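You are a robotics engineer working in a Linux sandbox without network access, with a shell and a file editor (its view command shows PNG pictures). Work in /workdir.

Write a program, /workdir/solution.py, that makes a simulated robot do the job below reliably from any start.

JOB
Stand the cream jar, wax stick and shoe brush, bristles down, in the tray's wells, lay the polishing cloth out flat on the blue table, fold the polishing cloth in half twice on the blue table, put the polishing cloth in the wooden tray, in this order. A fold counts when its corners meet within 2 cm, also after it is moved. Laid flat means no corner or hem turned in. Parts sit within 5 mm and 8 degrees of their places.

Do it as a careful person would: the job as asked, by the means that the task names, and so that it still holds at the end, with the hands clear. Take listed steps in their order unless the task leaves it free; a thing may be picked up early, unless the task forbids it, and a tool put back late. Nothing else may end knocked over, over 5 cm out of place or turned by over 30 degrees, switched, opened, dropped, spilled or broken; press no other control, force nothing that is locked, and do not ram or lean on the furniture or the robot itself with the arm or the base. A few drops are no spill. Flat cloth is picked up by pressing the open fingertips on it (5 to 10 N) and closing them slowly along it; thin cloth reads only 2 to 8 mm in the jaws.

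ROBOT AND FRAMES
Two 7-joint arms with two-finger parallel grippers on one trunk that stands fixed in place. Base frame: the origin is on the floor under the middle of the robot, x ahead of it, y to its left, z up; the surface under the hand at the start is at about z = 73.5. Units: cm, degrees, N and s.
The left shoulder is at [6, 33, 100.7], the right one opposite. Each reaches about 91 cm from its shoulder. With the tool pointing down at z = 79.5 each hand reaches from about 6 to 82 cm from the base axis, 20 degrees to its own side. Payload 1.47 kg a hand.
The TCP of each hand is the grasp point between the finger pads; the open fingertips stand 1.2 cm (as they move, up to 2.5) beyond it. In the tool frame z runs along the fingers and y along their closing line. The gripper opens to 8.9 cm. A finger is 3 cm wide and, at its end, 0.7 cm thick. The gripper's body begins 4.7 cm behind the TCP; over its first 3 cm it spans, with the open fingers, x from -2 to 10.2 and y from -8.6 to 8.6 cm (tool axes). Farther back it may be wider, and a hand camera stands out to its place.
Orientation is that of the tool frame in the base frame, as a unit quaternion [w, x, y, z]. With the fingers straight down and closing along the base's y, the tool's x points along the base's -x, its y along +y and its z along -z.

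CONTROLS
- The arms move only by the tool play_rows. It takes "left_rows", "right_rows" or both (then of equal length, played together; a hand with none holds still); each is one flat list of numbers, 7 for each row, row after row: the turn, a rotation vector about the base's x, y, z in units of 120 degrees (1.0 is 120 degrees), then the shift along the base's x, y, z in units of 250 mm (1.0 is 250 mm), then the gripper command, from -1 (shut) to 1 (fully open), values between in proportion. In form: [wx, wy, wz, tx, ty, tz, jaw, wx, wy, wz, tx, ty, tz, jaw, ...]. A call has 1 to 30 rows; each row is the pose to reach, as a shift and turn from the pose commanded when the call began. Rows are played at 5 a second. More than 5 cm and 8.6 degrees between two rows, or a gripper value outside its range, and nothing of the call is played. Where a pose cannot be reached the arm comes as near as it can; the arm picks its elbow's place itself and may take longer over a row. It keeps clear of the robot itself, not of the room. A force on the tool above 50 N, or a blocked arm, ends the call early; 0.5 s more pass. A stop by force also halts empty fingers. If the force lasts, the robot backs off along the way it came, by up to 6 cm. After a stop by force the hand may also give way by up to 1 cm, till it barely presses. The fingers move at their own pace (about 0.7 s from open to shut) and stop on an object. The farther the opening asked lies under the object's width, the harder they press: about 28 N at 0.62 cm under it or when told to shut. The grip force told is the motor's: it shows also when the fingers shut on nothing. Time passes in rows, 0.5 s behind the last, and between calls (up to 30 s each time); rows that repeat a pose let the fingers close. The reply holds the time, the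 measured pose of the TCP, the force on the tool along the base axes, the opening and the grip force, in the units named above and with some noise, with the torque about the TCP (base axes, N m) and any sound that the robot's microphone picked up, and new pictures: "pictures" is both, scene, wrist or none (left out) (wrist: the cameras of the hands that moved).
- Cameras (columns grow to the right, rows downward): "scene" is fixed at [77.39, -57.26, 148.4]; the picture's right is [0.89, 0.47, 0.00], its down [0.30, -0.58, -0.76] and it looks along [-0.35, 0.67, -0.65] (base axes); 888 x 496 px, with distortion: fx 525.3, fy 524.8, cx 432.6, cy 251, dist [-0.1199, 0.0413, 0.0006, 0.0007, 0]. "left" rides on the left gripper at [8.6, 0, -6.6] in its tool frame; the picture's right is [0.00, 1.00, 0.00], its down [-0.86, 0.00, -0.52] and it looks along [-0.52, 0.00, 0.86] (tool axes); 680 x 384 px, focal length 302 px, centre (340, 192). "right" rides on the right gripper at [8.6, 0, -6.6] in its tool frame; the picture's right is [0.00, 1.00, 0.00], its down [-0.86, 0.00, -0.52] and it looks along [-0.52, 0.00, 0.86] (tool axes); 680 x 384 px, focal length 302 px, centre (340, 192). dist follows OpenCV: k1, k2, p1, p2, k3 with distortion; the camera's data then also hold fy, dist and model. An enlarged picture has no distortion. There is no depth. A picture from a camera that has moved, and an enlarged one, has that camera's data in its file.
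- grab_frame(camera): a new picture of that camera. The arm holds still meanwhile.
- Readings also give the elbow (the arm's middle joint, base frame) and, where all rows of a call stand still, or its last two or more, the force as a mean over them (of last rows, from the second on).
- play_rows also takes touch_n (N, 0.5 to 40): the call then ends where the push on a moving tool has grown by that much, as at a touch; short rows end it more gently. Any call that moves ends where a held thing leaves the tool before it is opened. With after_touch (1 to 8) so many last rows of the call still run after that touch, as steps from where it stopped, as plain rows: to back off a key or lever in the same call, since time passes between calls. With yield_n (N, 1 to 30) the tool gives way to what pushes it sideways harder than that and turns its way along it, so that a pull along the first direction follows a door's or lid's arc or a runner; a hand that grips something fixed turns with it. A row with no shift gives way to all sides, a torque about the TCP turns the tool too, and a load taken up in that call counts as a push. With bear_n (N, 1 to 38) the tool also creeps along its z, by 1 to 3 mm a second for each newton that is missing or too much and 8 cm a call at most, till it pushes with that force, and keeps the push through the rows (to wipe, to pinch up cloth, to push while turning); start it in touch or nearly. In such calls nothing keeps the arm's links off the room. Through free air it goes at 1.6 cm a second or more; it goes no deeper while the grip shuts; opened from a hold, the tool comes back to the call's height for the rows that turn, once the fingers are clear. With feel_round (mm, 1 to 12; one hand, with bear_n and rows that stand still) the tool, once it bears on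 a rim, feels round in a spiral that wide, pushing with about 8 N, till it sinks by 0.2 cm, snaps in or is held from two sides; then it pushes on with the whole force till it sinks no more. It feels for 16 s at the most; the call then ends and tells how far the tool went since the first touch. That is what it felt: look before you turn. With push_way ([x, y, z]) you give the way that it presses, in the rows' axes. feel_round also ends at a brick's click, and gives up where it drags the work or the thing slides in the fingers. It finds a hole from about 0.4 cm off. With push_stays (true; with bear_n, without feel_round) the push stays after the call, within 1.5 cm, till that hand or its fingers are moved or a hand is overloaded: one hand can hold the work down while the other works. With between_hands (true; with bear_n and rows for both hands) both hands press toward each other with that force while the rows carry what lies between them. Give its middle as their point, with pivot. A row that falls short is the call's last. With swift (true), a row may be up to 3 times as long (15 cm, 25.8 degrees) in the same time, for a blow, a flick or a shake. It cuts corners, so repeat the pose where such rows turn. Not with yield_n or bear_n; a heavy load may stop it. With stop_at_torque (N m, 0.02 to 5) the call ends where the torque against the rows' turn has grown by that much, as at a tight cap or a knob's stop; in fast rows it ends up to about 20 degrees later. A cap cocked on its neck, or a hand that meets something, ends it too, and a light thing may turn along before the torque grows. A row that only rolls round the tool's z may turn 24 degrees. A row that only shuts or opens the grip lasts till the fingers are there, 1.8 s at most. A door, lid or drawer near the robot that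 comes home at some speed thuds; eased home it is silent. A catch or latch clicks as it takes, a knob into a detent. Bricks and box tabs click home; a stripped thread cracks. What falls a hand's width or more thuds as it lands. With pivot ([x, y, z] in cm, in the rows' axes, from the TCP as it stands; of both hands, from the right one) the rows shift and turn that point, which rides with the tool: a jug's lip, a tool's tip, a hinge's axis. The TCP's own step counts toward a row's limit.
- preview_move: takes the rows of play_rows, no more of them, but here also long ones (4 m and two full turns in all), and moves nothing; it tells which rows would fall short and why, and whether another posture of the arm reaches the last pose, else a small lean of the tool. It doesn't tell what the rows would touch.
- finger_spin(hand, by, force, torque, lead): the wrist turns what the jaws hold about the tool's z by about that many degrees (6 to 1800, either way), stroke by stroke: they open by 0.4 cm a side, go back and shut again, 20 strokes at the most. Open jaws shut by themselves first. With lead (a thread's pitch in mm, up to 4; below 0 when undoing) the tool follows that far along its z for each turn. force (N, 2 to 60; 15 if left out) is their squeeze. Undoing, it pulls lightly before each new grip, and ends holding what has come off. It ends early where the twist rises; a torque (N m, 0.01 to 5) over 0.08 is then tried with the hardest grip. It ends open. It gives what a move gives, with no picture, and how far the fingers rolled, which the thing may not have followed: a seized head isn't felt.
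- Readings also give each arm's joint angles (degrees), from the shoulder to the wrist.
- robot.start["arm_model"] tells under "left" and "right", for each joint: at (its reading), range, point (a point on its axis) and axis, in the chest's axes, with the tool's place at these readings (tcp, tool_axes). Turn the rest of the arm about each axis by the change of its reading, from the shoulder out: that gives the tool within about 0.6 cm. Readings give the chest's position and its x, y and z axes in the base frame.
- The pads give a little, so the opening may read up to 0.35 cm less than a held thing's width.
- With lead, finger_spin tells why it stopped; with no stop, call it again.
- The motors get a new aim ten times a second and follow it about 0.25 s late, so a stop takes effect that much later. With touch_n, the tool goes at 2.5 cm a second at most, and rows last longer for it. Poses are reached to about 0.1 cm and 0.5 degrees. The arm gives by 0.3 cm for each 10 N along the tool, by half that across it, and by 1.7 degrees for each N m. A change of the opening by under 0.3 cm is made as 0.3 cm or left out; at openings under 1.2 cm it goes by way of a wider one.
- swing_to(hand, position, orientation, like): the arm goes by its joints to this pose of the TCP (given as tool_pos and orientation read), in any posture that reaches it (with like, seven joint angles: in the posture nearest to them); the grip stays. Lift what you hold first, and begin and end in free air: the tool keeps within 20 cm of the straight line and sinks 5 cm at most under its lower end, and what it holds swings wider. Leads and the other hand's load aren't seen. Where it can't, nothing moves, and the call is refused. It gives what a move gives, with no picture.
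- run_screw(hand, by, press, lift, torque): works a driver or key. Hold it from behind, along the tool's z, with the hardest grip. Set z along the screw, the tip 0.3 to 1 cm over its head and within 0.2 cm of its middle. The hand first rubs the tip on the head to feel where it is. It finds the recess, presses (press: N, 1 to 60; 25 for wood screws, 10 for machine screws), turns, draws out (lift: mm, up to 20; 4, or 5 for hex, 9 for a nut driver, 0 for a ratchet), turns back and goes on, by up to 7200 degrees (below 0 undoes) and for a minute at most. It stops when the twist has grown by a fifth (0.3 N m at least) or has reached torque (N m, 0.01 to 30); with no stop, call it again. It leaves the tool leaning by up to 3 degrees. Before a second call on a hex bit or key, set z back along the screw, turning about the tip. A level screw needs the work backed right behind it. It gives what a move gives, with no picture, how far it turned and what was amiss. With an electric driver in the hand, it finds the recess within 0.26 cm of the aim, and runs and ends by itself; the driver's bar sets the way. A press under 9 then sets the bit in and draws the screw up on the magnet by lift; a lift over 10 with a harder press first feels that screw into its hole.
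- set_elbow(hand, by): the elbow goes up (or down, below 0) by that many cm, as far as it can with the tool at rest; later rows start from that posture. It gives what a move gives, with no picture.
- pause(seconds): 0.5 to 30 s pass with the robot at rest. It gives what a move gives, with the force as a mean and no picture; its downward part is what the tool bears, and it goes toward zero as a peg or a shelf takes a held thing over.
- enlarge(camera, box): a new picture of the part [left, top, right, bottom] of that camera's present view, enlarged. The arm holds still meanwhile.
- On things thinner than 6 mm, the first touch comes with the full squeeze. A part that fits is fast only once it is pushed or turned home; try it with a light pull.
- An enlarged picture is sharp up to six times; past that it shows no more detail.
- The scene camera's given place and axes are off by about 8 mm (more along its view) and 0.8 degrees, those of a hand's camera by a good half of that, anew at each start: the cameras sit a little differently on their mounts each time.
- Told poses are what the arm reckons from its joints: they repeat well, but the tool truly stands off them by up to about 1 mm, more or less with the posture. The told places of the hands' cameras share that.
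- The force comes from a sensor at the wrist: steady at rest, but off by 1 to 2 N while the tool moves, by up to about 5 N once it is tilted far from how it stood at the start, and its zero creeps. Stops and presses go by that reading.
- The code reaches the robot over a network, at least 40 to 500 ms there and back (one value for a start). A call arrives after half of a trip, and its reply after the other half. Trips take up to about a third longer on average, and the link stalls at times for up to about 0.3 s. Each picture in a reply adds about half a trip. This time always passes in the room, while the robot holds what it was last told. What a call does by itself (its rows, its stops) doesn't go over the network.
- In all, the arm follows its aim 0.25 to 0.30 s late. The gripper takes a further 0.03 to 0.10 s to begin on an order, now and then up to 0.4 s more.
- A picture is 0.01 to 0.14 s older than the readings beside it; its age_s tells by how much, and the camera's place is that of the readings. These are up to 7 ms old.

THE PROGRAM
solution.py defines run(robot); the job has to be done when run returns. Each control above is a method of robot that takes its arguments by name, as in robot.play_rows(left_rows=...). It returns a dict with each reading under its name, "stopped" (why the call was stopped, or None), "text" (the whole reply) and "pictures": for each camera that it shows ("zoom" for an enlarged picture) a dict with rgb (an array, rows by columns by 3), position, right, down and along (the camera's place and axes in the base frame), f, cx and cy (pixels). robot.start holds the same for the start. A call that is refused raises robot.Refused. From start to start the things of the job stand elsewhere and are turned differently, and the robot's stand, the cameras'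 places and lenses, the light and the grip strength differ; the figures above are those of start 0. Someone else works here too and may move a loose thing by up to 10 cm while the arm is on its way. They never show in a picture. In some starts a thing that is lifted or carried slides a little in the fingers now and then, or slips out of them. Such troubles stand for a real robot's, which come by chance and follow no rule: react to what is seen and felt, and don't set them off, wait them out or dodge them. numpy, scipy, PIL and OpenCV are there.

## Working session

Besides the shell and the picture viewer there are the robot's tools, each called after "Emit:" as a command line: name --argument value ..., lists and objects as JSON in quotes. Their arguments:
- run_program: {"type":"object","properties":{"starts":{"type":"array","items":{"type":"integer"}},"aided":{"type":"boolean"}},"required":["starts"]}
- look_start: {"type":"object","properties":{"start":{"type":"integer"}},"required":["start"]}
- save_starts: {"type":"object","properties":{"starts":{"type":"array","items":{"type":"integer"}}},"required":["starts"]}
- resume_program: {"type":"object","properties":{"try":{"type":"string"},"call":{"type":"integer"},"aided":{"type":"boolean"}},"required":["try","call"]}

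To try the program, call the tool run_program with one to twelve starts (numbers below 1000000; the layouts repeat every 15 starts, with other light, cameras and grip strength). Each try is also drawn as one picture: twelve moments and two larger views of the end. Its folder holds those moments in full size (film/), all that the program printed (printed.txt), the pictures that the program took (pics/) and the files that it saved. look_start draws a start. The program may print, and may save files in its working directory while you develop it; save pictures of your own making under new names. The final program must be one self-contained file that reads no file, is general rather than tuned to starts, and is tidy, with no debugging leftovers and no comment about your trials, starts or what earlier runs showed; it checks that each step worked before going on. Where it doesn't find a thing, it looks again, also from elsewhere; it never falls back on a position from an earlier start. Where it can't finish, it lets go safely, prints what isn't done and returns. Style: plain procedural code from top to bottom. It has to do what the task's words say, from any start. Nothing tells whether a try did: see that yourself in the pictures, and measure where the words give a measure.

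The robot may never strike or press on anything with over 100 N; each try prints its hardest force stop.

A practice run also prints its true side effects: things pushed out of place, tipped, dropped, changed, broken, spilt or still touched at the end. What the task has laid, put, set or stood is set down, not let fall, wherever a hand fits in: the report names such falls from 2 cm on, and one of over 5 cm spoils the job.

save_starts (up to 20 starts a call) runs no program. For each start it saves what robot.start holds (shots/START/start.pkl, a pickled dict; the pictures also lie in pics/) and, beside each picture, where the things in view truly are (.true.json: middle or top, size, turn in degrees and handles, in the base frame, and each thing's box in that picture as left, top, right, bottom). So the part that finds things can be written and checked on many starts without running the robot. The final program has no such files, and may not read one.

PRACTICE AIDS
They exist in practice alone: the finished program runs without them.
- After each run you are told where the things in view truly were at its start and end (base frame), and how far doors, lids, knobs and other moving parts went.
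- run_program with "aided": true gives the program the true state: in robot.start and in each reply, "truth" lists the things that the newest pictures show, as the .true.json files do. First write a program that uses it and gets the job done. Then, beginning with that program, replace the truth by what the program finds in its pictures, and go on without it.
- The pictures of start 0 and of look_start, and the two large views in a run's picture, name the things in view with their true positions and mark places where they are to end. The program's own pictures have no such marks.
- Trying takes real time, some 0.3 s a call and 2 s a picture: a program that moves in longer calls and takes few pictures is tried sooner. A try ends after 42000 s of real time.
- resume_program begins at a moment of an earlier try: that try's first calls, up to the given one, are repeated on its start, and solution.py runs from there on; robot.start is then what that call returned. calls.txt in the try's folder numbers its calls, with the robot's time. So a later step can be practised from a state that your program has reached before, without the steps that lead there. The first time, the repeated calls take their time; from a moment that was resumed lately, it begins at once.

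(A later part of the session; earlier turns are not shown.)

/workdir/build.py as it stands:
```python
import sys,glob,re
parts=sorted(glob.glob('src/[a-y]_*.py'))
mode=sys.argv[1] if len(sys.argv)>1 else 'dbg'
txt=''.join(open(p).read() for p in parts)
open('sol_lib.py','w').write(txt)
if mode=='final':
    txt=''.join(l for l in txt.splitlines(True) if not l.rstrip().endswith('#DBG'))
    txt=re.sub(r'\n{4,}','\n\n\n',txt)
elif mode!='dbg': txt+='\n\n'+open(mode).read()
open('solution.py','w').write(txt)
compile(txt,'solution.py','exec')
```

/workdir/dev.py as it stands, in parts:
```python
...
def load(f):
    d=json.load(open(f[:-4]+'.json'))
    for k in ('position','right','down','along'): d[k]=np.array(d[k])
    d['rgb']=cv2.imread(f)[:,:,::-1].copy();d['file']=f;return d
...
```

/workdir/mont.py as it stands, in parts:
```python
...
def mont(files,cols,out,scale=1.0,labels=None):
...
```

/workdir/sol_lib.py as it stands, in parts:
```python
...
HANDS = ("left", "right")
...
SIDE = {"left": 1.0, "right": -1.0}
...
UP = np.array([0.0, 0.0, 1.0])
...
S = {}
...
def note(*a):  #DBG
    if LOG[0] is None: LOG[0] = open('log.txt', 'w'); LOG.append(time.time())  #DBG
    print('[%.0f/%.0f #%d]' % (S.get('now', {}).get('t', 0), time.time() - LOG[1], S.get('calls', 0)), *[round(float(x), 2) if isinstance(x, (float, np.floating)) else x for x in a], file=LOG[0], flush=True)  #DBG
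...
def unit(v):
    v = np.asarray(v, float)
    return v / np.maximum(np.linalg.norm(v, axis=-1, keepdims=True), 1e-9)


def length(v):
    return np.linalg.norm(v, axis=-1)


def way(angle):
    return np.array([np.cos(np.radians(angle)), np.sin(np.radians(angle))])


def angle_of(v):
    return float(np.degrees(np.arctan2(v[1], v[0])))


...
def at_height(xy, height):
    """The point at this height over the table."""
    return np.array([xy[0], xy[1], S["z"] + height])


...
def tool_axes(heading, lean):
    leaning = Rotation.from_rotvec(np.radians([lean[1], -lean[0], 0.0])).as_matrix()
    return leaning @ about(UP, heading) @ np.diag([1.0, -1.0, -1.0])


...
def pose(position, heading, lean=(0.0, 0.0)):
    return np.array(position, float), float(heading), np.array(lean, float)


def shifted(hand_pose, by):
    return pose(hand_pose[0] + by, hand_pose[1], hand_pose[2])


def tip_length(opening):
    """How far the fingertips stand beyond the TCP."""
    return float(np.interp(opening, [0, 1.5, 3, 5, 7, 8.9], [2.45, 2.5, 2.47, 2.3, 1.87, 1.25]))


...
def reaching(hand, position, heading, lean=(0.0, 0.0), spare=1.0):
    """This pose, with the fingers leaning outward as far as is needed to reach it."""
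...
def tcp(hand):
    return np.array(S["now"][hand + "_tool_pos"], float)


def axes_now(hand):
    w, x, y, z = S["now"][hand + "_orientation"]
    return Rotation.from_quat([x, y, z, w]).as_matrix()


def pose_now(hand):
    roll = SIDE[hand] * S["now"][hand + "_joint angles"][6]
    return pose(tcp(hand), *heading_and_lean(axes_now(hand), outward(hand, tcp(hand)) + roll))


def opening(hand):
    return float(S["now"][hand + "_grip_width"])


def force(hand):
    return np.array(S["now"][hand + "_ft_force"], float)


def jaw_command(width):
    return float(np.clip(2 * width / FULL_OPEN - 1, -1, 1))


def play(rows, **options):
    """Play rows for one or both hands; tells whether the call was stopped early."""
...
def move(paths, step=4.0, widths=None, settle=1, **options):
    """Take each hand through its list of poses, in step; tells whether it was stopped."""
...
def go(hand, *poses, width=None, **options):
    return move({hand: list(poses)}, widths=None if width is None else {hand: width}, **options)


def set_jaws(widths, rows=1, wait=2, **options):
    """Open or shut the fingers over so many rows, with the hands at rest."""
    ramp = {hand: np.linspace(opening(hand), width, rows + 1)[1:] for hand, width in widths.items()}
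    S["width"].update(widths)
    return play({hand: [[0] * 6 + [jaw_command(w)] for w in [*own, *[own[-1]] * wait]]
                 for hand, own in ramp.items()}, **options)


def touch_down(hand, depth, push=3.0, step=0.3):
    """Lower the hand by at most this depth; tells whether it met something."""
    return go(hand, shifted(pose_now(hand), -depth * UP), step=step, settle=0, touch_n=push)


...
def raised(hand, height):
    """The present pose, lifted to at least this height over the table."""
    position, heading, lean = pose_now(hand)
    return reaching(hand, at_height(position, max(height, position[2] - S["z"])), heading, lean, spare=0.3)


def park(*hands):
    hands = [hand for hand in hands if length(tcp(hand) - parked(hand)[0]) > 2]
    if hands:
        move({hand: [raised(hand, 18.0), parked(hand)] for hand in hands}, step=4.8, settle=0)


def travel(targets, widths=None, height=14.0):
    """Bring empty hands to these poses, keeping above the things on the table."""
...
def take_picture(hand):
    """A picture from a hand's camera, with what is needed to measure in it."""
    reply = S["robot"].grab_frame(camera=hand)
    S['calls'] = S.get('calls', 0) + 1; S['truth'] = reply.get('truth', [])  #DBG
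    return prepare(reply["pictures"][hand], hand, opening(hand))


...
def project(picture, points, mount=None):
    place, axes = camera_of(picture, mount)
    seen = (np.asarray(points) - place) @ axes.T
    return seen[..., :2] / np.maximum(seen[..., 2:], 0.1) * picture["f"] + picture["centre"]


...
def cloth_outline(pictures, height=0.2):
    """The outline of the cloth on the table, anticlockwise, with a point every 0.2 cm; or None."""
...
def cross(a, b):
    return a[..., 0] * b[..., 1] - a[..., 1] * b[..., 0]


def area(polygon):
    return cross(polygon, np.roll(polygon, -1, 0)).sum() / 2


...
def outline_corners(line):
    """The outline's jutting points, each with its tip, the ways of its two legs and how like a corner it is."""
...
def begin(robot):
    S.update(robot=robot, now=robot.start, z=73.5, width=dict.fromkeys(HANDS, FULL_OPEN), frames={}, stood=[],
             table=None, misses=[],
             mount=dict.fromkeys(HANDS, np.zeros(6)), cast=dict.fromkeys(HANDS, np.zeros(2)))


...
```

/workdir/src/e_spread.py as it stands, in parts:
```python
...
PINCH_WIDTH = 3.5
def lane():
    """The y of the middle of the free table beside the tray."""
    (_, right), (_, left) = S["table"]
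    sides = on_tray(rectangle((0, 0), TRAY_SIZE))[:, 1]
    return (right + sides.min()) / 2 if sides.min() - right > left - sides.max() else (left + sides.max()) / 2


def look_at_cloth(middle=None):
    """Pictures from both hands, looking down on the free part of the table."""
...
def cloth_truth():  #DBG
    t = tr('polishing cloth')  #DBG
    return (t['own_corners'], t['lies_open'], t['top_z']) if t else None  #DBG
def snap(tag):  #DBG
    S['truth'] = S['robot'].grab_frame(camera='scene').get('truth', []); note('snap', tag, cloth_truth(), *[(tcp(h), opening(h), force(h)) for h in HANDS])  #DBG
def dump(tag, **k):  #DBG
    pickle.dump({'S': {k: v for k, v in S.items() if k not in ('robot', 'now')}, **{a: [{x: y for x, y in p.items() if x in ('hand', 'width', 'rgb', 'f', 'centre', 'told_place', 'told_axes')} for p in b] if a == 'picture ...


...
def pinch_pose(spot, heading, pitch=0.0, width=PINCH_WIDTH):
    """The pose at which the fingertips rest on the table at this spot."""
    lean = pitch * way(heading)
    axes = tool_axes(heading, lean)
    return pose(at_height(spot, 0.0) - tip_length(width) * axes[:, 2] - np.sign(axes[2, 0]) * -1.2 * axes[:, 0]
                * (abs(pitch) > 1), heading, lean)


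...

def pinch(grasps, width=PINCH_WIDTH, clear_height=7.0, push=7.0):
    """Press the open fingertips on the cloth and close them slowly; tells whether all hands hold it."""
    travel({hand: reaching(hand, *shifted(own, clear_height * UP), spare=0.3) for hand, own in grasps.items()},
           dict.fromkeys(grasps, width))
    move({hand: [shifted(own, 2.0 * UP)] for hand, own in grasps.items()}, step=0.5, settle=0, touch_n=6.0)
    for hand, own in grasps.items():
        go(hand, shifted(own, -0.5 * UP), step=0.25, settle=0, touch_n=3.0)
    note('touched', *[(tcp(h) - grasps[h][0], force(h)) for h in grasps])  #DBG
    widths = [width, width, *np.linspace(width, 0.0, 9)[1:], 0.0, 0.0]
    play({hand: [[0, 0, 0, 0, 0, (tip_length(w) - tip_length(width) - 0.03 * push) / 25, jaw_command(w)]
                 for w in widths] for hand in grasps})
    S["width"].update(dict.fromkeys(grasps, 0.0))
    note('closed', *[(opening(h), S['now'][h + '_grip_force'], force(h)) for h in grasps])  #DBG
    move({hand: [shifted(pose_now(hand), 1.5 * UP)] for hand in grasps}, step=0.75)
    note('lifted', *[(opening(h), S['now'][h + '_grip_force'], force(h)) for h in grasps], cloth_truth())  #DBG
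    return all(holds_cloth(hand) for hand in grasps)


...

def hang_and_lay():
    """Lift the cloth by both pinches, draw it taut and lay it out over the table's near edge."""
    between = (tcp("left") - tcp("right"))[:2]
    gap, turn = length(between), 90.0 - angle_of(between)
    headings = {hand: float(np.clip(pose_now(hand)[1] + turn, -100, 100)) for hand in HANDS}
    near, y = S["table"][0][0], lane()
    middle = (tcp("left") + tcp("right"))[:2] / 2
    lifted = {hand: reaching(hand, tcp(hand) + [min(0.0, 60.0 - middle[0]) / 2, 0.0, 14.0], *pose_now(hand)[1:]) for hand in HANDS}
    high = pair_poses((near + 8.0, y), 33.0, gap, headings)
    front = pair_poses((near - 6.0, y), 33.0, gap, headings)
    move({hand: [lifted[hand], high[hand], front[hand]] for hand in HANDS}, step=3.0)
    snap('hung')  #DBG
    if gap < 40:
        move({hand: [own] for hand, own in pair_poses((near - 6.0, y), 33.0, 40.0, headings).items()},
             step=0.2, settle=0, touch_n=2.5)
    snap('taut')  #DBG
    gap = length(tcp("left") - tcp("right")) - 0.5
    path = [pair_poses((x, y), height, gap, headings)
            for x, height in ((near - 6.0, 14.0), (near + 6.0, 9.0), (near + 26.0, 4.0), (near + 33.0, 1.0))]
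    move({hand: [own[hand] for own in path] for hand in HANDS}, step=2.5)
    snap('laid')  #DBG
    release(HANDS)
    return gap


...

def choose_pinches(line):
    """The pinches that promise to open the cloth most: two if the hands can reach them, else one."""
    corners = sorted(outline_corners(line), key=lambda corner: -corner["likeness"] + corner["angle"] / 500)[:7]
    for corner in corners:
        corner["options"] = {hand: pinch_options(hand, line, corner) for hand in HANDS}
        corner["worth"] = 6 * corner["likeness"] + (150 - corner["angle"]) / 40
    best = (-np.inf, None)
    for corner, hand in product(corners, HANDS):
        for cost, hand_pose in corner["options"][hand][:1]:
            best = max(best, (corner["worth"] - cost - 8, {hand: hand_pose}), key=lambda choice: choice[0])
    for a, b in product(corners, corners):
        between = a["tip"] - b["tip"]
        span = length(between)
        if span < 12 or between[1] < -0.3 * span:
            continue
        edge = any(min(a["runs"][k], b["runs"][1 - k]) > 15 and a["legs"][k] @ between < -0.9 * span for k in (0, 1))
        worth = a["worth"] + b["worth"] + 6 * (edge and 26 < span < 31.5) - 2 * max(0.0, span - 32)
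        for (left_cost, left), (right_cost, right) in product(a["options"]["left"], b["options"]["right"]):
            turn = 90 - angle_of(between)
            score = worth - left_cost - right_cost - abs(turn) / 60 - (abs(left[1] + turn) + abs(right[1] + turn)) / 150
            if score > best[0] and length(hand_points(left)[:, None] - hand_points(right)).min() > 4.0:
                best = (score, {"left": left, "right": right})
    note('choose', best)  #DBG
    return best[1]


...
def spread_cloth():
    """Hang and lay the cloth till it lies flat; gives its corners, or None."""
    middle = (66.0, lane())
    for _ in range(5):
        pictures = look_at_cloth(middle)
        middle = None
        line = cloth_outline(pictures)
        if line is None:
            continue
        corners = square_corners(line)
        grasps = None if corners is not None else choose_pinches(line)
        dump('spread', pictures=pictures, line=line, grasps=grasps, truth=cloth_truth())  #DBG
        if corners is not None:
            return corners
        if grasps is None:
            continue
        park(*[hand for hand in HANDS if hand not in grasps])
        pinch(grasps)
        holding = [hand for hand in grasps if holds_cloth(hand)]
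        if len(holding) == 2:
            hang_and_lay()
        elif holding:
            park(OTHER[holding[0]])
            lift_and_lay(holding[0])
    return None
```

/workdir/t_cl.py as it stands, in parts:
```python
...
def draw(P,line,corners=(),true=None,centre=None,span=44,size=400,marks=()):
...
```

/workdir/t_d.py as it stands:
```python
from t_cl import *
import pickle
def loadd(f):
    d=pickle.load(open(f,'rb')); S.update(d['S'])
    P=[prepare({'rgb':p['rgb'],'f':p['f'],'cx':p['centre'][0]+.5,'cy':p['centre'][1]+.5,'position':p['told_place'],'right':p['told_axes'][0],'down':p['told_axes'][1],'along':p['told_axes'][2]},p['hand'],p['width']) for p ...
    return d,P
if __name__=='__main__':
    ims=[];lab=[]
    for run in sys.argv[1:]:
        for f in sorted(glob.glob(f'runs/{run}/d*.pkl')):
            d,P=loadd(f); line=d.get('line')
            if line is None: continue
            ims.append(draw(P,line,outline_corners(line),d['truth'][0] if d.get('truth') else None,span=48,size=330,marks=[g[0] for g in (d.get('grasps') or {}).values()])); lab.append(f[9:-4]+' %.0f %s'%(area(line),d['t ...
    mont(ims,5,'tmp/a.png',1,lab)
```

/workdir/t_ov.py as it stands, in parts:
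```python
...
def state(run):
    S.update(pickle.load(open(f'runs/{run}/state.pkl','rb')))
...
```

```bash
cd /workdir && python3 - <<'E'
s=open('src/e_spread.py').read()
a=s.index('def pinch(grasps'); b=s.index('def choose_pinches')
new='''def pinch(grasps, middle, width=PINCH_WIDTH, clear_height=7.0, push=0.33):
    """Press the open fingertips on the cloth and close them slowly, toward the cloth's middle."""
    travel({hand: reaching(hand, *shifted(own, clear_height * UP), spare=0.3) for hand, own in grasps.items()},
           dict.fromkeys(grasps, width), height=10.0)
    move({hand: [shifted(own, 1.2 * UP)] for hand, own in grasps.items()}, step=0.5, settle=0, touch_n=6.0)
    rows = {}
    for hand, own in grasps.items():
        go(hand, shifted(own, -0.5 * UP), step=0.25, settle=0, touch_n=3.0)
        closing = np.append(way(own[1] + 90), 0.0)
        inward = closing * np.clip(1.5 * unit(middle - own[0][:2]) @ closing[:2], -1, 1)
        rows[hand] = [[0, 0, 0, *(inward * (width - w) / 2 + (tip_length(w) - tip_length(width) - push) * UP) / 25,
                       jaw_command(w)] for w in [width, width, *np.linspace(width, 0.0, int(width / 0.4))[1:], 0.0]]
    note('touched', *[(tcp(h) - grasps[h][0], force(h)) for h in grasps])  #DBG
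    play(rows)
    S["width"].update(dict.fromkeys(grasps, 0.0))
    note('closed', *[(opening(h), S['now'][h + '_grip_force'], force(h)) for h in grasps])  #DBG
    move({hand: [shifted(pose_now(hand), 1.5 * UP)] for hand in grasps}, step=0.75)
    note('lifted', *[(opening(h), S['now'][h + '_grip_force'], force(h)) for h in grasps], cloth_truth())  #DBG
    return all(holds_cloth(hand) for hand in grasps)


def holds_cloth(hand):
    return opening(hand) > 0.08


def release(hands, width=PINCH_WIDTH):
    """Set the pinched cloth down, open the fingers and lift them off it."""
    for hand in hands:
        touch_down(hand, tcp(hand)[2] - S["z"] - tip_length(0.0) - 0.3, push=2.0, step=0.25)
    set_jaws(dict.fromkeys(hands, width), rows=1, wait=1)
    move({hand: [raised(hand, 8.0)] for hand in hands}, step=2.0, settle=0)


def tip_pose(hand, xy, height, heading, lean=(0.0, 0.0)):
    """The pose with the shut fingertips at this place, leaning outward if need be."""
    tip = at_height(xy, height)
    _, _, lean = reaching(hand, tip - tip_length(0.0) * tool_axes(heading, lean)[:, 2], heading, lean, spare=0.8)
    return pose(tip - tip_length(0.0) * tool_axes(heading, lean)[:, 2], heading, lean)


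def carry_pair(stations, gap, headings, **options):
    """Take both hands, side by side at this gap, through stations of x and fingertip height."""
    return move({hand: [tip_pose(hand, (x, lane() + SIDE[hand] * gap / 2), height, headings[hand])
                        for x, height in stations] for hand in HANDS}, **options)


def hang_and_lay(middle):
    """Lift the cloth by both pinches, draw it taut and lay it out, trailing on the side where it lay."""
    between, start = (tcp("left") - tcp("right"))[:2], (tcp("left") + tcp("right"))[:2] / 2
    gap, turn = length(between), 90.0 - angle_of(between)
    headings = {hand: float(np.clip(pose_now(hand)[1] + turn, -100, 100)) for hand in HANDS}
    near = S["table"][0][0]
    if cross(middle - start, between) > 0:
        hung, stations = (near + 32.0, 32.0), [(near + 34.0, 29.0), (near + 29.0, 24.0), (near + 17.0, 11.0), (near + 4.0, 1.2)]
    else:
        hung, stations = (near + 1.0, 32.0), [(near + 1.0, 28.0), (near + 7.0, 20.0), (near + 20.0, 9.0), (near + 34.0, 1.2)]
    move({hand: [reaching(hand, tcp(hand) + [min(0.0, 60.0 - start[0]) / 2, 0.0, 14.0], *pose_now(hand)[1:])]
          for hand in HANDS}, step=3.0, settle=0)
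    carry_pair([hung], gap, headings, step=3.0)
    carry_pair([hung], 40.0, headings, step=0.25, settle=0, touch_n=2.5)
    snap('taut')  #DBG
    gap = length(tcp("left") - tcp("right")) - 0.5
    carry_pair(stations, gap, headings, step=2.5)
    snap('laid')  #DBG
    release(HANDS)
    return gap


def lift_and_lay(hand):
    """Lift the cloth by one pinch till it hangs free and draw it out along the table."""
    near, y = S["table"][0][0], lane()
    heading = float(np.clip(pose_now(hand)[1], -90, 90))
    lifted = reaching(hand, tcp(hand) + [min(0.0, 60.0 - tcp(hand)[0]) / 2, 0.0, 14.0], *pose_now(hand)[1:])
    path = [tip_pose(hand, (x, y), height, heading)
            for x, height in ((near + 10.0, 38.0), (near + 2.0, 38.0), (near + 8.0, 24.0), (near + 24.0, 9.0), (near + 38.0, 1.5))]
    go(hand, lifted, *path, step=3.0)
    release([hand])


'''
s=s[:a]+new+s[b:]
s=s.replace("pinch(grasps)\n","pinch(grasps, line.mean(0))\n").replace("hang_and_lay()\n","hang_and_lay(line.mean(0))\n")
open('src/e_spread.py','w').write(s)
E
cat > x_head.py <<'E'
def resume(robot, run):
    begin(robot)
    S.update(pickle.load(open('/workdir/runs/%s/state.pkl' % run, 'rb')))
    S['now'] = robot.pause(seconds=0.5); S['calls'] = 0
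    S['width'] = {h: (opening(h) if opening(h) > 1 else 0.0) for h in HANDS}
def look(tag):
    P = look_at_cloth(); line = cloth_outline(P)
    dump(tag, pictures=P, line=line, truth=cloth_truth())
    note(tag, area(line), [(c['tip'], round(c['angle'])) for c in outline_corners(line)])
    return line
E
cat x_head.py - > x1.py <<'E'
def run(robot):
    resume(robot, '009_start8')
    line = look('a')
    tips = sorted([c['tip'] for c in outline_corners(line)], key=lambda t: t[0])[:2]
    tips = dict(zip(HANDS, sorted(tips, key=lambda t: -t[1])))
    pinch({h: pinch_pose(tips[h] + [1.8, -SIDE[h] * 3.2], 0.0) for h in HANDS}, line.mean(0))
    hang_and_lay(line.mean(0))
    look('b')
E
python3 build.py x1.py
```

```text
(no output)
```

Emit:
resume_program --try "009_start8" --call 132 --aided true

```text
start 8: the program ran to its end; ended at 314 s after 23 calls; force stops 0; side effects: none; picture: runs/010_start8/film.png
truly, at the start (base frame, cm): shoe brush middle [74.1, 33.0, 75.2], turned 0.0 degrees; cream jar middle [76.7, 25.4, 75.5], turned 70.0 degrees; wax stick middle [67.9, -3.2, 76.4], turned -76.0 degrees; polishing cloth middle [75.5, -14.8, 75.8], its own corners [[79.1, -4.2, 73.8], [73.7, -15.1, 73.6], [82.7, -23.8, 74.2], [74.1, -9.1, 75.7]], 17% lying open; blue table top [59.0, 0.5, 73.5], turned 0.0 degrees; wooden tray top [48.5, 20.0, 74.1], turned -90.0 degrees; top plate middle [37.2, 59.5, 75.8], turned -90.0 degrees; guide plate middle [29.0, 59.5, 75.3], turned -90.0 degrees; rib rest middle [29.0, 59.5, 74.1], turned -90.0 degrees; die base middle [46.5, 59.5, 78.6], turned -90.0 degrees; medium punch middle [33.2, 44.0, 76.5], turned -90.0 degrees; medium punch middle [37.6, 44.0, 76.5], turned -90.0 degrees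; large punch middle [42.0, 44.0, 76.5], turned -90.0 degrees; small punch middle [35.4, 40.0, 76.5], turned -90.0 degrees; medium punch middle [46.4, 44.0, 76.5], turned -90.0 degrees; small punch middle [39.8, 40.0, 76.5], turned -90.0 degrees
truly, at the end (base frame, cm): shoe brush middle [61.8, 24.8, 75.8], turned 90.0 degrees; cream jar middle [61.7, 16.9, 76.1], turned 70.0 degrees; wax stick middle [61.7, 12.2, 77.0], turned -167.0 degrees; polishing cloth middle [50.5, -10.2, 73.7], its own corners [[36.5, -24.7, 73.6], [65.4, -24.0, 73.6], [64.4, 5.2, 73.9], [35.8, 2.5, 73.6]], 97% lying open; blue table top [59.0, 0.5, 73.5], turned 0.0 degrees; wooden tray top [48.5, 20.0, 74.1], turned -90.0 degrees; ninth strap end middle [58.6, -38.8, 82.3], turned to 125.0 degrees (shut 0.0, open 125.0); first strap end middle [62.2, -38.3, 82.2], turned to 125.0 degrees (shut 0.0, open 125.0); second strap end middle [64.5, -38.3, 82.2], turned to 125.0 degrees (shut 0.0, open 125.0); eighth strap end middle [58.6, -45.2, 82.3], turned to 125.0 degrees (shut 0.0, open 125.0); third strap end middle [67.0, -38.7, 82.2], turned to 125.0 degrees (shut 0.0, open 125.0); seventh strap end middle [62.9, -45.6, 82.2], turned to 125.0 degrees (shut 0.0, open 125.0); moulded upper middle [61.2, -42.1, 78.1], turned 0.0 degrees; fourth strap end middle [68.9, -41.2, 82.2], turned to 125.0 degrees (shut 0.0, open 125.0); wooden tray middle [52.0, 20.0, 74.8], turned -90.0 degrees; sixth strap end middle [65.4, -45.2, 82.2], turned to 125.0 degrees (shut 0.0, open 125.0)
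truly, parts that move: ninth strap end turns from 0 (shut) to 125 (open) degrees: 125 at the start, 125 to 125 on the way, 125 at the end; first strap end turns from 0 (shut) to 125 (open) degrees: 125 at the start, 125 to 125 on the way, 125 at the end; second strap end turns from 0 (shut) to 125 (open) degrees: 125 at the start, 125 to 125 on the way, 125 at the end; eighth strap end turns from 0 (shut) to 125 (open) degrees: 125 at the start, 125 to 125 on the way, 125 at the end; third strap end turns from 0 (shut) to 125 (open) degrees: 125 at the start, 125 to 125 on the way, 125 at the end; fourth strap end turns from 0 (shut) to 125 (open) degrees: 125 at the start, 125 to 125 on the way, 125 at the end; fifth strap end turns from 0 (shut) to 125 (open) degrees: 125 at the start, 125 to 125 on the way, 125 at the end; seventh strap end turns from 0 (shut) to 125 (open) degrees: 125 at the start, 125 to 125 on the way, 125 at the end
```

```bash
cd /workdir && cat > lg.sh <<'E'
#!/bin/bash
sed 's/array//g; s/np.float64//g; s/[()]//g; s/  */ /g; s/\[ /[/g; s/ ,/,/g' runs/$1/log.txt | cut -c1-${2:-260}
E
chmod +x lg.sh; ./lg.sh 010_start8; cat > v.py <<'E'
import sys,glob,json
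from t_d import *
run=sys.argv[1]
ims=[]
for f in sorted(glob.glob(f'runs/{run}/d*.pkl')):
    d,P=loadd(f); line=d.get('line')
    if line is None: continue
    ims.append(draw(P,line,outline_corners(line),d['truth'][0] if d.get('truth') else None,span=40,size=400,marks=[g[0] for g in (d.get('grasps') or {}).values()]))
for f in sorted(glob.glob(f'runs/{run}/pics/*scene.png'))[1:]:
    ims.append(cv2.resize(cv2.imread(f)[130:496,200:566],(400,400)))
mont(ims,4,'tmp/a.png',1)
E
python3 v.py 010_start8; ls runs/010_start8/pics | head -30; tail -3 runs/010_start8/calls.txt
```

```text
[279/0 #3] LOOK [[45.8, -25.0, 73.6], [64.9, -23.6, 74.1], [65.4, 2.8, 73.8], [47.5, 4.5, 73.6]], 0.81, 75.1
[279/0 #3] a 699.36 [[45.7, -25.1], 90, [67.71, -25.2 ], 134, [70.02, -23.06], 132, [70.73, 2.62], 96, [47.65, 4.61], 97]
[289/12 #7] touched [0.02, 0.02, 0.21], [0.3, -0.1, 0.4] [0.1, 0.09, 0.22], [0., -0.4, 1.2]
[292/22 #8] closed 0.26, 27.9, [0., 1.5, 5.2] 0.26, 27.8, [-0.1, -2.2, 7. ]
[293/27 #9] lifted 0.26, 27.9, [0., 0.2, -0.3] 0.26, 28.2, [0., -0.3, 0.2] [[45.7, -21.1, 73.6], [64.5, -23.5, 74.0], [64.9, 2.4, 73.8], [47.4, 0.5, 73.6]], 0.72, 76.2
[300/51 #12] snap taut [[64.4, -22.2, 103.9], [71.0, -23.2, 82.4], [68.6, 4.3, 82.8], [64.4, 0.1, 103.8]], 0.21, 106.9 [65.83, -0.01, 107.87], 0.26, [0., -1.7, -0.7] [66.16, -21.51, 107.91], 0.26, [-0.1, 1.4, 0.1]
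[305/73 #13] snap laid [[36.5, -22.7, 73.6], [65.4, -24.0, 73.6], [64.3, 5.2, 73.9], [36.1, 0.5, 73.6]], 0.93, 76.1 [38.22, -0.29, 77.13], 0.26, [0.7, -0.5, -0.1] [38.22, -21.45, 77.17], 0.26, [-0.1, 0.3, 0.3]
[313/93 #20] LOOK [[36.5, -24.7, 73.6], [65.4, -24.0, 73.6], [64.4, 5.2, 73.9], [35.8, 2.5, 73.6]], 0.97, 74.7
[313/93 #20] b 842.48 [[36.72, -24.71], 99, [65.82, -24.12], 82, [64.49, 5.14], 88, [35.91, 2.7 ], 101]
164_right.json
164_right.png
167_left.json
167_left.png
169_right.json
169_right.png
180_scene.json
180_scene.png
182_scene.json
182_scene.png
188_left.json
188_left.png
189_right.json
189_right.png
153 313.4 s play_rows
154 313.5 s grab_frame
155 313.8 s grab_frame
```

View /workdir/tmp/a.png

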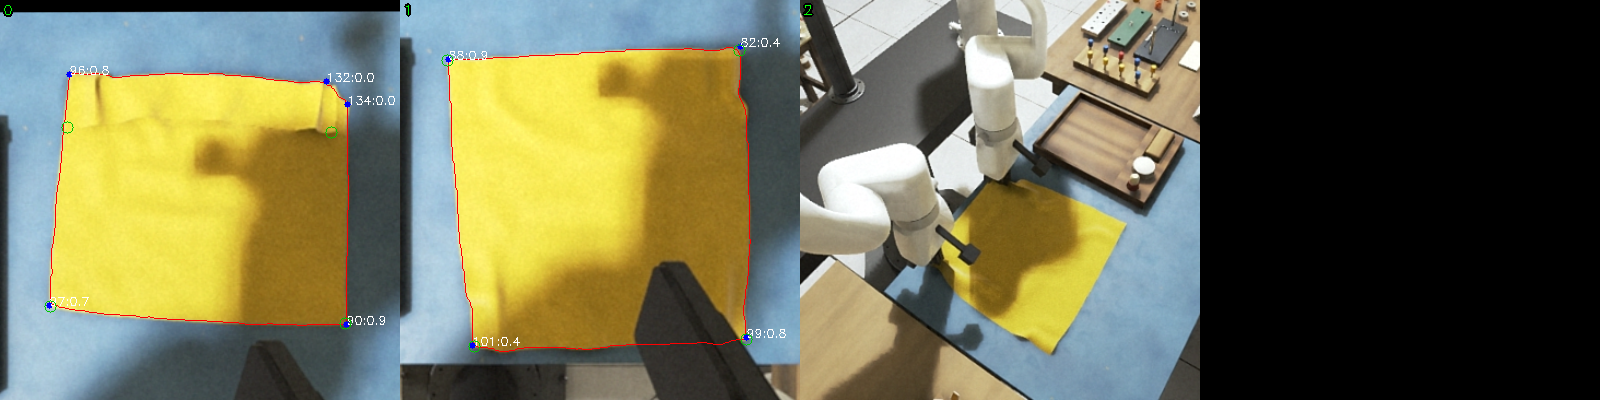

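```bash
cd /workdir && cp runs/009_start8/state.pkl runs/010_start8/ && cat > src/f_fold.py <<'E'


# ---------------------------------------------------------------- folding

def tip_now(hand):
    return tcp(hand) + tip_length(0.0) * axes_now(hand)[:, 2]


def fold_over(ends, rise, tilt, low=1.0):
    """Swing the pinches over in an arc to these ends, tilting the fingers back so that the hem turns with the cloth."""
    paths = {}
    for hand, end in ends.items():
        start, (_, heading, lean) = tip_now(hand)[:2], pose_now(hand)
        back, paths[hand] = unit(start - end), []
        for turn in np.arange(30, 181, 15):
            share = (1 - np.cos(np.radians(turn))) / 2
            height = rise * np.sin(np.radians(turn)) + share * (low + 1.5 * np.sin(np.radians(tilt)))
            paths[hand].append(tip_pose(hand, start + (end - start) * share, height, heading,
                                        lean + (tilt * back - lean) * turn / 180))
    move(paths, step=2.0, settle=2)
E
cat x_head.py - > x1.py <<'E'
def run(robot):
    resume(robot, '009_start8')
    line = look('a')
    T = sorted([c['tip'] for c in outline_corners(line)], key=lambda t: t[0])
    near = dict(zip(HANDS, sorted(T[:2], key=lambda t: -t[1]))); far = dict(zip(HANDS, sorted(T[2:], key=lambda t: -t[1])))
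    W = 2.6
    pinch({h: pinch_pose(far[h] + [-1.2, -SIDE[h] * 2.6], 0.0) for h in HANDS}, line.mean(0), width=W)
    mid = (near['left'][1] + near['right'][1]) / 2 - (far['left'][1] + far['right'][1]) / 2
    fold_over({h: np.array([near[h][0] + 3.0, tip_now(h)[1] + mid]) for h in HANDS}, 10.0, 60.0)
    snap('folded')
    set_jaws(dict.fromkeys(HANDS, W + 1), rows=1, wait=1)
    snap('opened')
    move({h: [shifted(pose_now(h), [-5, 0, 3])] for h in HANDS}, step=1.0)
    snap('back')
    look('b')
E
python3 build.py x1.py
```

```text
(no output)
```

Emit:
resume_program --try "010_start8" --call 155 --aided true

```text
start 8: the program ran to its end; ended at 343 s after 19 calls; force stops 0; side effects: none; picture: runs/011_start8/film.png
truly, at the start (base frame, cm): shoe brush middle [74.1, 33.0, 75.2], turned 0.0 degrees; cream jar middle [76.7, 25.4, 75.5], turned 70.0 degrees; wax stick middle [67.9, -3.2, 76.4], turned -76.0 degrees; polishing cloth middle [75.5, -14.8, 75.8], its own corners [[79.1, -4.2, 73.8], [73.7, -15.1, 73.6], [82.7, -23.8, 74.2], [74.1, -9.1, 75.7]], 17% lying open; blue table top [59.0, 0.5, 73.5], turned 0.0 degrees; wooden tray top [48.5, 20.0, 74.1], turned -90.0 degrees; top plate middle [37.2, 59.5, 75.8], turned -90.0 degrees; guide plate middle [29.0, 59.5, 75.3], turned -90.0 degrees; rib rest middle [29.0, 59.5, 74.1], turned -90.0 degrees; die base middle [46.5, 59.5, 78.6], turned -90.0 degrees; medium punch middle [33.2, 44.0, 76.5], turned -90.0 degrees; medium punch middle [37.6, 44.0, 76.5], turned -90.0 degrees; large punch middle [42.0, 44.0, 76.5], turned -90.0 degrees; small punch middle [35.4, 40.0, 76.5], turned -90.0 degrees; medium punch middle [46.4, 44.0, 76.5], turned -90.0 degrees; small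 punch middle [39.8, 40.0, 76.5], turned -90.0 degrees
truly, at the end (base frame, cm): shoe brush middle [61.8, 24.8, 75.8], turned 90.0 degrees; cream jar middle [61.7, 16.9, 76.1], turned 70.0 degrees; wax stick middle [61.7, 12.2, 77.0], turned -167.0 degrees; polishing cloth middle [50.9, -10.5, 73.7], its own corners [[37.2, -25.7, 73.6], [65.7, -23.7, 73.6], [64.9, 3.2, 73.8], [36.0, 3.0, 73.6]], 95% lying open; blue table top [59.0, 0.5, 73.5], turned 0.0 degrees; wooden tray top [48.5, 20.0, 74.1], turned -90.0 degrees; ninth strap end middle [58.6, -38.8, 82.3], turned to 125.0 degrees (shut 0.0, open 125.0); wooden tray middle [52.0, 20.0, 74.8], turned -90.0 degrees; first strap end middle [62.2, -38.3, 82.2], turned to 125.0 degrees (shut 0.0, open 125.0); moulded upper middle [61.2, -42.1, 78.1], turned 0.0 degrees; second strap end middle [64.5, -38.3, 82.2], turned to 125.0 degrees (shut 0.0, open 125.0); toe rest middle [60.3, -42.0, 75.3], turned 0.0 degrees; small punch middle [35.4, 40.0, 76.5], turned -90.0 degrees; small punch middle [39.8, 40.0, 76.5], turned -90.0 degrees; small punch middle [44.2, 40.0, 76.5], turned -90.0 degrees; medium punch middle [48.6, 40.0, 76.5], turned -90.0 degrees
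truly, parts that move: ninth strap end turns from 0 (shut) to 125 (open) degrees: 125 at the start, 125 to 125 on the way, 125 at the end; first strap end turns from 0 (shut) to 125 (open) degrees: 125 at the start, 125 to 125 on the way, 125 at the end; second strap end turns from 0 (shut) to 125 (open) degrees: 125 at the start, 125 to 125 on the way, 125 at the end; eighth strap end turns from 0 (shut) to 125 (open) degrees: 125 at the start, 125 to 125 on the way, 125 at the end; third strap end turns from 0 (shut) to 125 (open) degrees: 125 at the start, 125 to 125 on the way, 125 at the end; seventh strap end turns from 0 (shut) to 125 (open) degrees: 125 at the start, 125 to 125 on the way, 125 at the end; fourth strap end turns from 0 (shut) to 125 (open) degrees: 125 at the start, 125 to 125 on the way, 125 at the end; sixth strap end turns from 0 (shut) to 125 (open) degrees: 125 at the start, 125 to 125 on the way, 125 at the end
```

```bash
cd /workdir; ./lg.sh 011_start8; python3 v.py 011_start8
```

```text
[317/0 #3] LOOK [[36.5, -24.7, 73.6], [65.4, -24.0, 73.6], [64.4, 5.2, 73.9], [35.8, 2.5, 73.6]], 0.97, 74.7
[317/0 #3] a 842.96 [[36.7, -24.64], 101, [65.73, -24.1 ], 84, [64.5, 5.12], 86, [35.88, 2.63], 104]
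[328/14 #7] touched [0.06, -0.07, 0.28], [0.3, -0.3, 0.5] [0.03, 0.05, 0.3 ], [-0.4, -0.4, 1.3]
[330/21 #8] closed 0.0, 20.9, [-0.3, 1.3, 4.6] 0.0, 22.9, [-0.4, -1.6, 5. ]
[331/24 #9] lifted 0.0, 20.6, [0., -0.4, 0. ] 0.0, 22.5, [0., -0.3, 0.2] [[37.2, -25.7, 73.6], [65.7, -23.7, 73.6], [64.9, 3.2, 73.8], [36.0, 3.0, 73.6]], 0.95, 74.7
[337/29 #10] snap folded [[37.2, -25.7, 73.6], [65.7, -23.7, 73.6], [64.9, 3.2, 73.8], [36.0, 3.0, 73.6]], 0.95, 74.7 [36.8, -0.52, 77.09], 0.0, [-1.6, -2.6, -0.9] [37.63, -21.88, 77.05], 0.0, [0.6, -0.6, -1.4]
[339/32 #11] snap opened [[37.2, -25.7, 73.6], [65.7, -23.7, 73.6], [64.9, 3.2, 73.8], [36.0, 3.0, 73.6]], 0.95, 74.7 [36.81, -0.51, 77.11], 3.58, [-1.4, -2.6, -0.9] [37.64, -21.87, 77.05], 3.58, [0.5, -0.5, -1.4]
[341/33 #12] !! right hand out of reach, approached as far as the arm can: row 5 row 5: joint 4 at its end 1 is at the shoulder; short by 0.6 cm and 0.0 degrees
[341/34 #12] snap back [[37.2, -25.7, 73.6], [65.7, -23.7, 73.6], [64.9, 3.2, 73.8], [36.0, 3.0, 73.6]], 0.95, 74.7 [32.6, -0.5, 79.63], 3.58, [-1.4, -2.5, -1. ] [33.99, -21.92, 79.19], 3.58, [0.9, -0.5, -1.5]
[343/35 #13] !! right hand out of reach, approached as far as the arm can: row 2 row 2: the arm would meet the robot's body; short by 1.7 cm and 0.0 degrees
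[343/37 #15] LOOK [[37.2, -25.7, 73.6], [65.7, -23.7, 73.6], [64.9, 3.2, 73.8], [36.0, 3.0, 73.6]], 0.95, 74.7
[343/37 #15] b 795.06 [[36.15, -7.75], 127, [36.25, -13.88], 129, [37.02, -25.69], 86, [60.2, -24.48], 161, [66.24, -23.45], 79, [65.99, -18.91], 169, [66.06, -1.98], 74, [60.43, -1.49], 157, [57.52, -1.38], 139, [64.79, 1.69], 18, [36.1, 2.91], 99]
```

View /workdir/tmp/a.png

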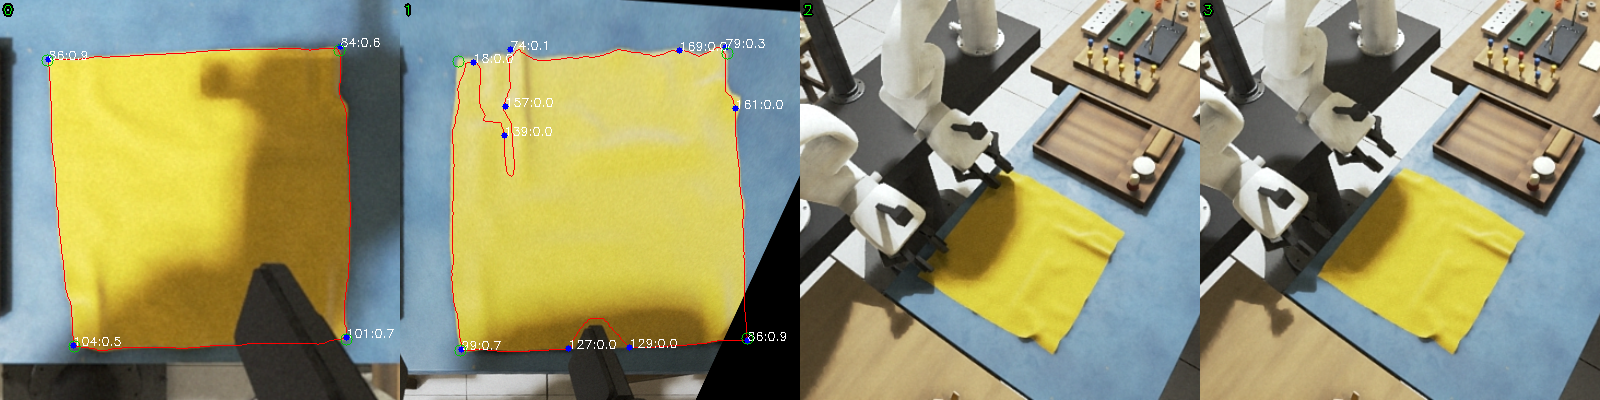

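```bash
cd /workdir && cat x_head.py - > x1.py <<'E'
def run(robot):
    resume(robot, '009_start8')
    line = look('a')
    T = sorted([c['tip'] for c in outline_corners(line)], key=lambda t: t[0])
    near = dict(zip(HANDS, sorted(T[:2], key=lambda t: -t[1]))); far = dict(zip(HANDS, sorted(T[2:], key=lambda t: -t[1])))
    W = 4.0
    mid = {h: (near[h] + far[h]) / 2 for h in HANDS}
    d = unit(mid['left'] - mid['right'])
    H = {h: angle_of(SIDE[h] * d) for h in HANDS}
    pinch({h: pinch_pose(mid[h] - SIDE[h] * 2.0 * d, H[h], width=W) for h in HANDS}, line.mean(0), width=W)
    gap = length(tcp('left') - tcp('right'))
    H = {h: SIDE[h] * 90.0 for h in HANDS}
    carry_pair([(51, 8), (55, 17.0), (62, 17.0)], gap, H, step=2.0, settle=3)
    snap('hung')
    move({h: [tip_pose(h, (x, lane() + SIDE[h] * gap / 2), z, H[h], (t, 0)) for x, z, t in [(60, 13, 10), (54, 8, 20), (46, 2.5, 30), (43, 1.2, 30)]] for h in HANDS}, step=1.5)
    snap('folded')
    set_jaws(dict.fromkeys(HANDS, 2.5), rows=1, wait=1)
    move({h: [shifted(pose_now(h), [-3, 0, 6])] for h in HANDS}, step=1.0)
    look('b')
E
python3 build.py x1.py
```

```text
(no output)
```

Emit:
resume_program --try "010_start8" --call 155 --aided true

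```text
start 8: the program ran to its end; ended at 367 s after 19 calls; force stops 0; side effects: none; picture: runs/012_start8/film.png
truly, at the start (base frame, cm): shoe brush middle [74.1, 33.0, 75.2], turned 0.0 degrees; cream jar middle [76.7, 25.4, 75.5], turned 70.0 degrees; wax stick middle [67.9, -3.2, 76.4], turned -76.0 degrees; polishing cloth middle [75.5, -14.8, 75.8], its own corners [[79.1, -4.2, 73.8], [73.7, -15.1, 73.6], [82.7, -23.8, 74.2], [74.1, -9.1, 75.7]], 17% lying open; blue table top [59.0, 0.5, 73.5], turned 0.0 degrees; wooden tray top [48.5, 20.0, 74.1], turned -90.0 degrees; top plate middle [37.2, 59.5, 75.8], turned -90.0 degrees; guide plate middle [29.0, 59.5, 75.3], turned -90.0 degrees; rib rest middle [29.0, 59.5, 74.1], turned -90.0 degrees; die base middle [46.5, 59.5, 78.6], turned -90.0 degrees; medium punch middle [33.2, 44.0, 76.5], turned -90.0 degrees; medium punch middle [37.6, 44.0, 76.5], turned -90.0 degrees; large punch middle [42.0, 44.0, 76.5], turned -90.0 degrees; small punch middle [35.4, 40.0, 76.5], turned -90.0 degrees; medium punch middle [46.4, 44.0, 76.5], turned -90.0 degrees; small punch middle [39.8, 40.0, 76.5], turned -90.0 degrees
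truly, at the end (base frame, cm): shoe brush middle [61.8, 24.8, 75.8], turned 90.0 degrees; cream jar middle [61.7, 16.9, 76.1], turned 70.0 degrees; wax stick middle [61.7, 12.2, 77.0], turned -167.0 degrees; polishing cloth middle [49.3, -11.0, 73.8], its own corners [[55.9, -26.0, 73.7], [55.9, -25.4, 73.9], [56.4, 3.8, 74.1], [56.0, 3.2, 73.7]], 51% lying open; blue table top [59.0, 0.5, 73.5], turned 0.0 degrees; wooden tray top [48.5, 20.0, 74.1], turned -90.0 degrees; ninth strap end middle [58.6, -38.8, 82.3], turned to 125.0 degrees (shut 0.0, open 125.0); first strap end middle [62.2, -38.3, 82.2], turned to 125.0 degrees (shut 0.0, open 125.0); second strap end middle [64.5, -38.3, 82.2], turned to 125.0 degrees (shut 0.0, open 125.0); eighth strap end middle [58.6, -45.2, 82.3], turned to 125.0 degrees (shut 0.0, open 125.0); third strap end middle [67.0, -38.7, 82.2], turned to 125.0 degrees (shut 0.0, open 125.0); seventh strap end middle [62.9, -45.6, 82.2], turned to 125.0 degrees (shut 0.0, open 125.0); moulded upper middle [61.2, -42.1, 78.1], turned 0.0 degrees; fourth strap end middle [68.9, -41.2, 82.2], turned to 125.0 degrees (shut 0.0, open 125.0); wooden tray middle [52.0, 20.0, 74.8], turned -90.0 degrees; sixth strap end middle [65.4, -45.2, 82.2], turned to 125.0 degrees (shut 0.0, open 125.0)
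truly, parts that move: ninth strap end turns from 0 (shut) to 125 (open) degrees: 125 at the start, 125 to 125 on the way, 125 at the end; first strap end turns from 0 (shut) to 125 (open) degrees: 125 at the start, 125 to 125 on the way, 125 at the end; second strap end turns from 0 (shut) to 125 (open) degrees: 125 at the start, 125 to 125 on the way, 125 at the end; eighth strap end turns from 0 (shut) to 125 (open) degrees: 125 at the start, 125 to 125 on the way, 125 at the end; third strap end turns from 0 (shut) to 125 (open) degrees: 125 at the start, 125 to 125 on the way, 125 at the end; seventh strap end turns from 0 (shut) to 125 (open) degrees: 125 at the start, 125 to 125 on the way, 125 at the end; fourth strap end turns from 0 (shut) to 125 (open) degrees: 125 at the start, 125 to 125 on the way, 125 at the end; sixth strap end turns from 0 (shut) to 125 (open) degrees: 125 at the start, 125 to 125 on the way, 125 at the end
```

```bash
cd /workdir; ./lg.sh 012_start8; python3 v.py 012_start8
```

```text
[317/0 #3] LOOK [[36.5, -24.7, 73.6], [65.4, -24.0, 73.6], [64.4, 5.2, 73.9], [35.8, 2.5, 73.6]], 0.97, 74.7
[317/0 #3] a 844.53 [[36.7, -24.62], 102, [65.79, -24.15], 81, [64.5, 5.13], 87, [35.88, 2.63], 104]
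[329/11 #7] touched [0.06, 0.01, 0.21], [-0.2, -0.1, 0. ] [0.01, 0.05, 0.23], [0.2, -0.3, 1.1]
[348/62 #8] closed 0.29, 8.0, [-0.9, -0.7, 4.7] 0.29, 8.9, [-0.5, -0.2, 6.4]
[349/67 #9] lifted 0.29, 8.1, [-0.1, -0.2, 0. ] 0.29, 8.3, [0.1, -0.3, 0.1] [[38.2, -25.5, 73.6], [64.0, -24.2, 73.6], [63.2, 5.1, 73.9], [37.3, 3.0, 73.6]], 0.89, 76.3
[353/82 #10] snap hung [[62.4, -25.5, 77.1], [63.7, -24.9, 77.5], [63.4, 3.8, 77.3], [61.5, 2.9, 77.3]], 0.09, 91.9 [62.03, 1.3, 92.93], 0.29, [0., -0.4, -0.3] [62.08, -23.06, 92.92], 0.29, [0., -0.2, 0.1]
[359/107 #11] snap folded [[55.9, -26.0, 73.7], [55.9, -25.4, 73.9], [56.4, 3.8, 74.1], [56.0, 3.2, 73.7]], 0.5, 75.9 [41.78, 1.26, 76.81], 0.29, [-1.2, -1.9, -1.1] [41.72, -23.02, 76.86], 0.26, [0.4, -0.4, -0.8]
[367/118 #16] LOOK [[55.9, -26.0, 73.7], [55.9, -25.4, 73.9], [56.4, 3.8, 74.1], [56.0, 3.2, 73.7]], 0.51, 74.7
[367/118 #16] b 443.85 [[41.46, -25.8 ], 93, [56.15, -26.06], 90, [56.46, 3.8 ], 89, [41.44, 3.56], 90]
```

View /workdir/tmp/a.png

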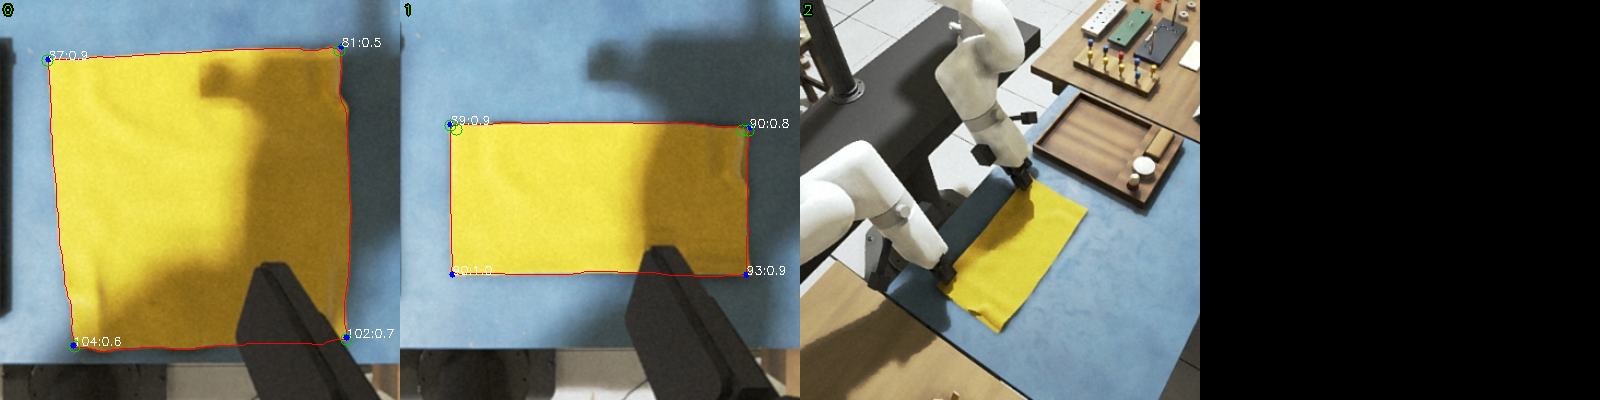

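```bash
cd /workdir && tail -1 runs/012_start8/calls.txt && cat x_head.py - > x1.py <<'E'
def run(robot):
    resume(robot, '009_start8')
    line = look('a')
    T = np.array([c['tip'] for c in outline_corners(line)])
    p = take_picture('right'); u = project(p, at_height((54, -24.5), 0))
    robot.enlarge(camera='right', box=[int(u[0] - 56), int(u[1] - 32), int(u[0] + 56), int(u[1] + 32)])
    W = 5.0
    mid = T.mean(0); h = 'left'
    park('right')
    pinch({h: pinch_pose(mid, 0.0, width=W)}, mid, width=W)
    go(h, *[tip_pose(h, mid + [0, y], z, 0.0) for y, z in [(0, 8), (-2, 17), (-7, 17)]], step=2.0, settle=3)
    snap('hung')
    go(h, *[tip_pose(h, mid + [0, y], z, 0.0, (0, -t)) for y, z, t in [(-5, 13, 10), (1, 8, 20), (9, 2.5, 30), (12, 1.4, 30)]], step=1.5)
    snap('folded')
    set_jaws({h: 3.0}, rows=1, wait=1)
    go(h, shifted(pose_now(h), [0, 3, 6]), step=1.0)
    look('b')
E
python3 build.py x1.py
```

```text
174 367.3 s grab_frame
```

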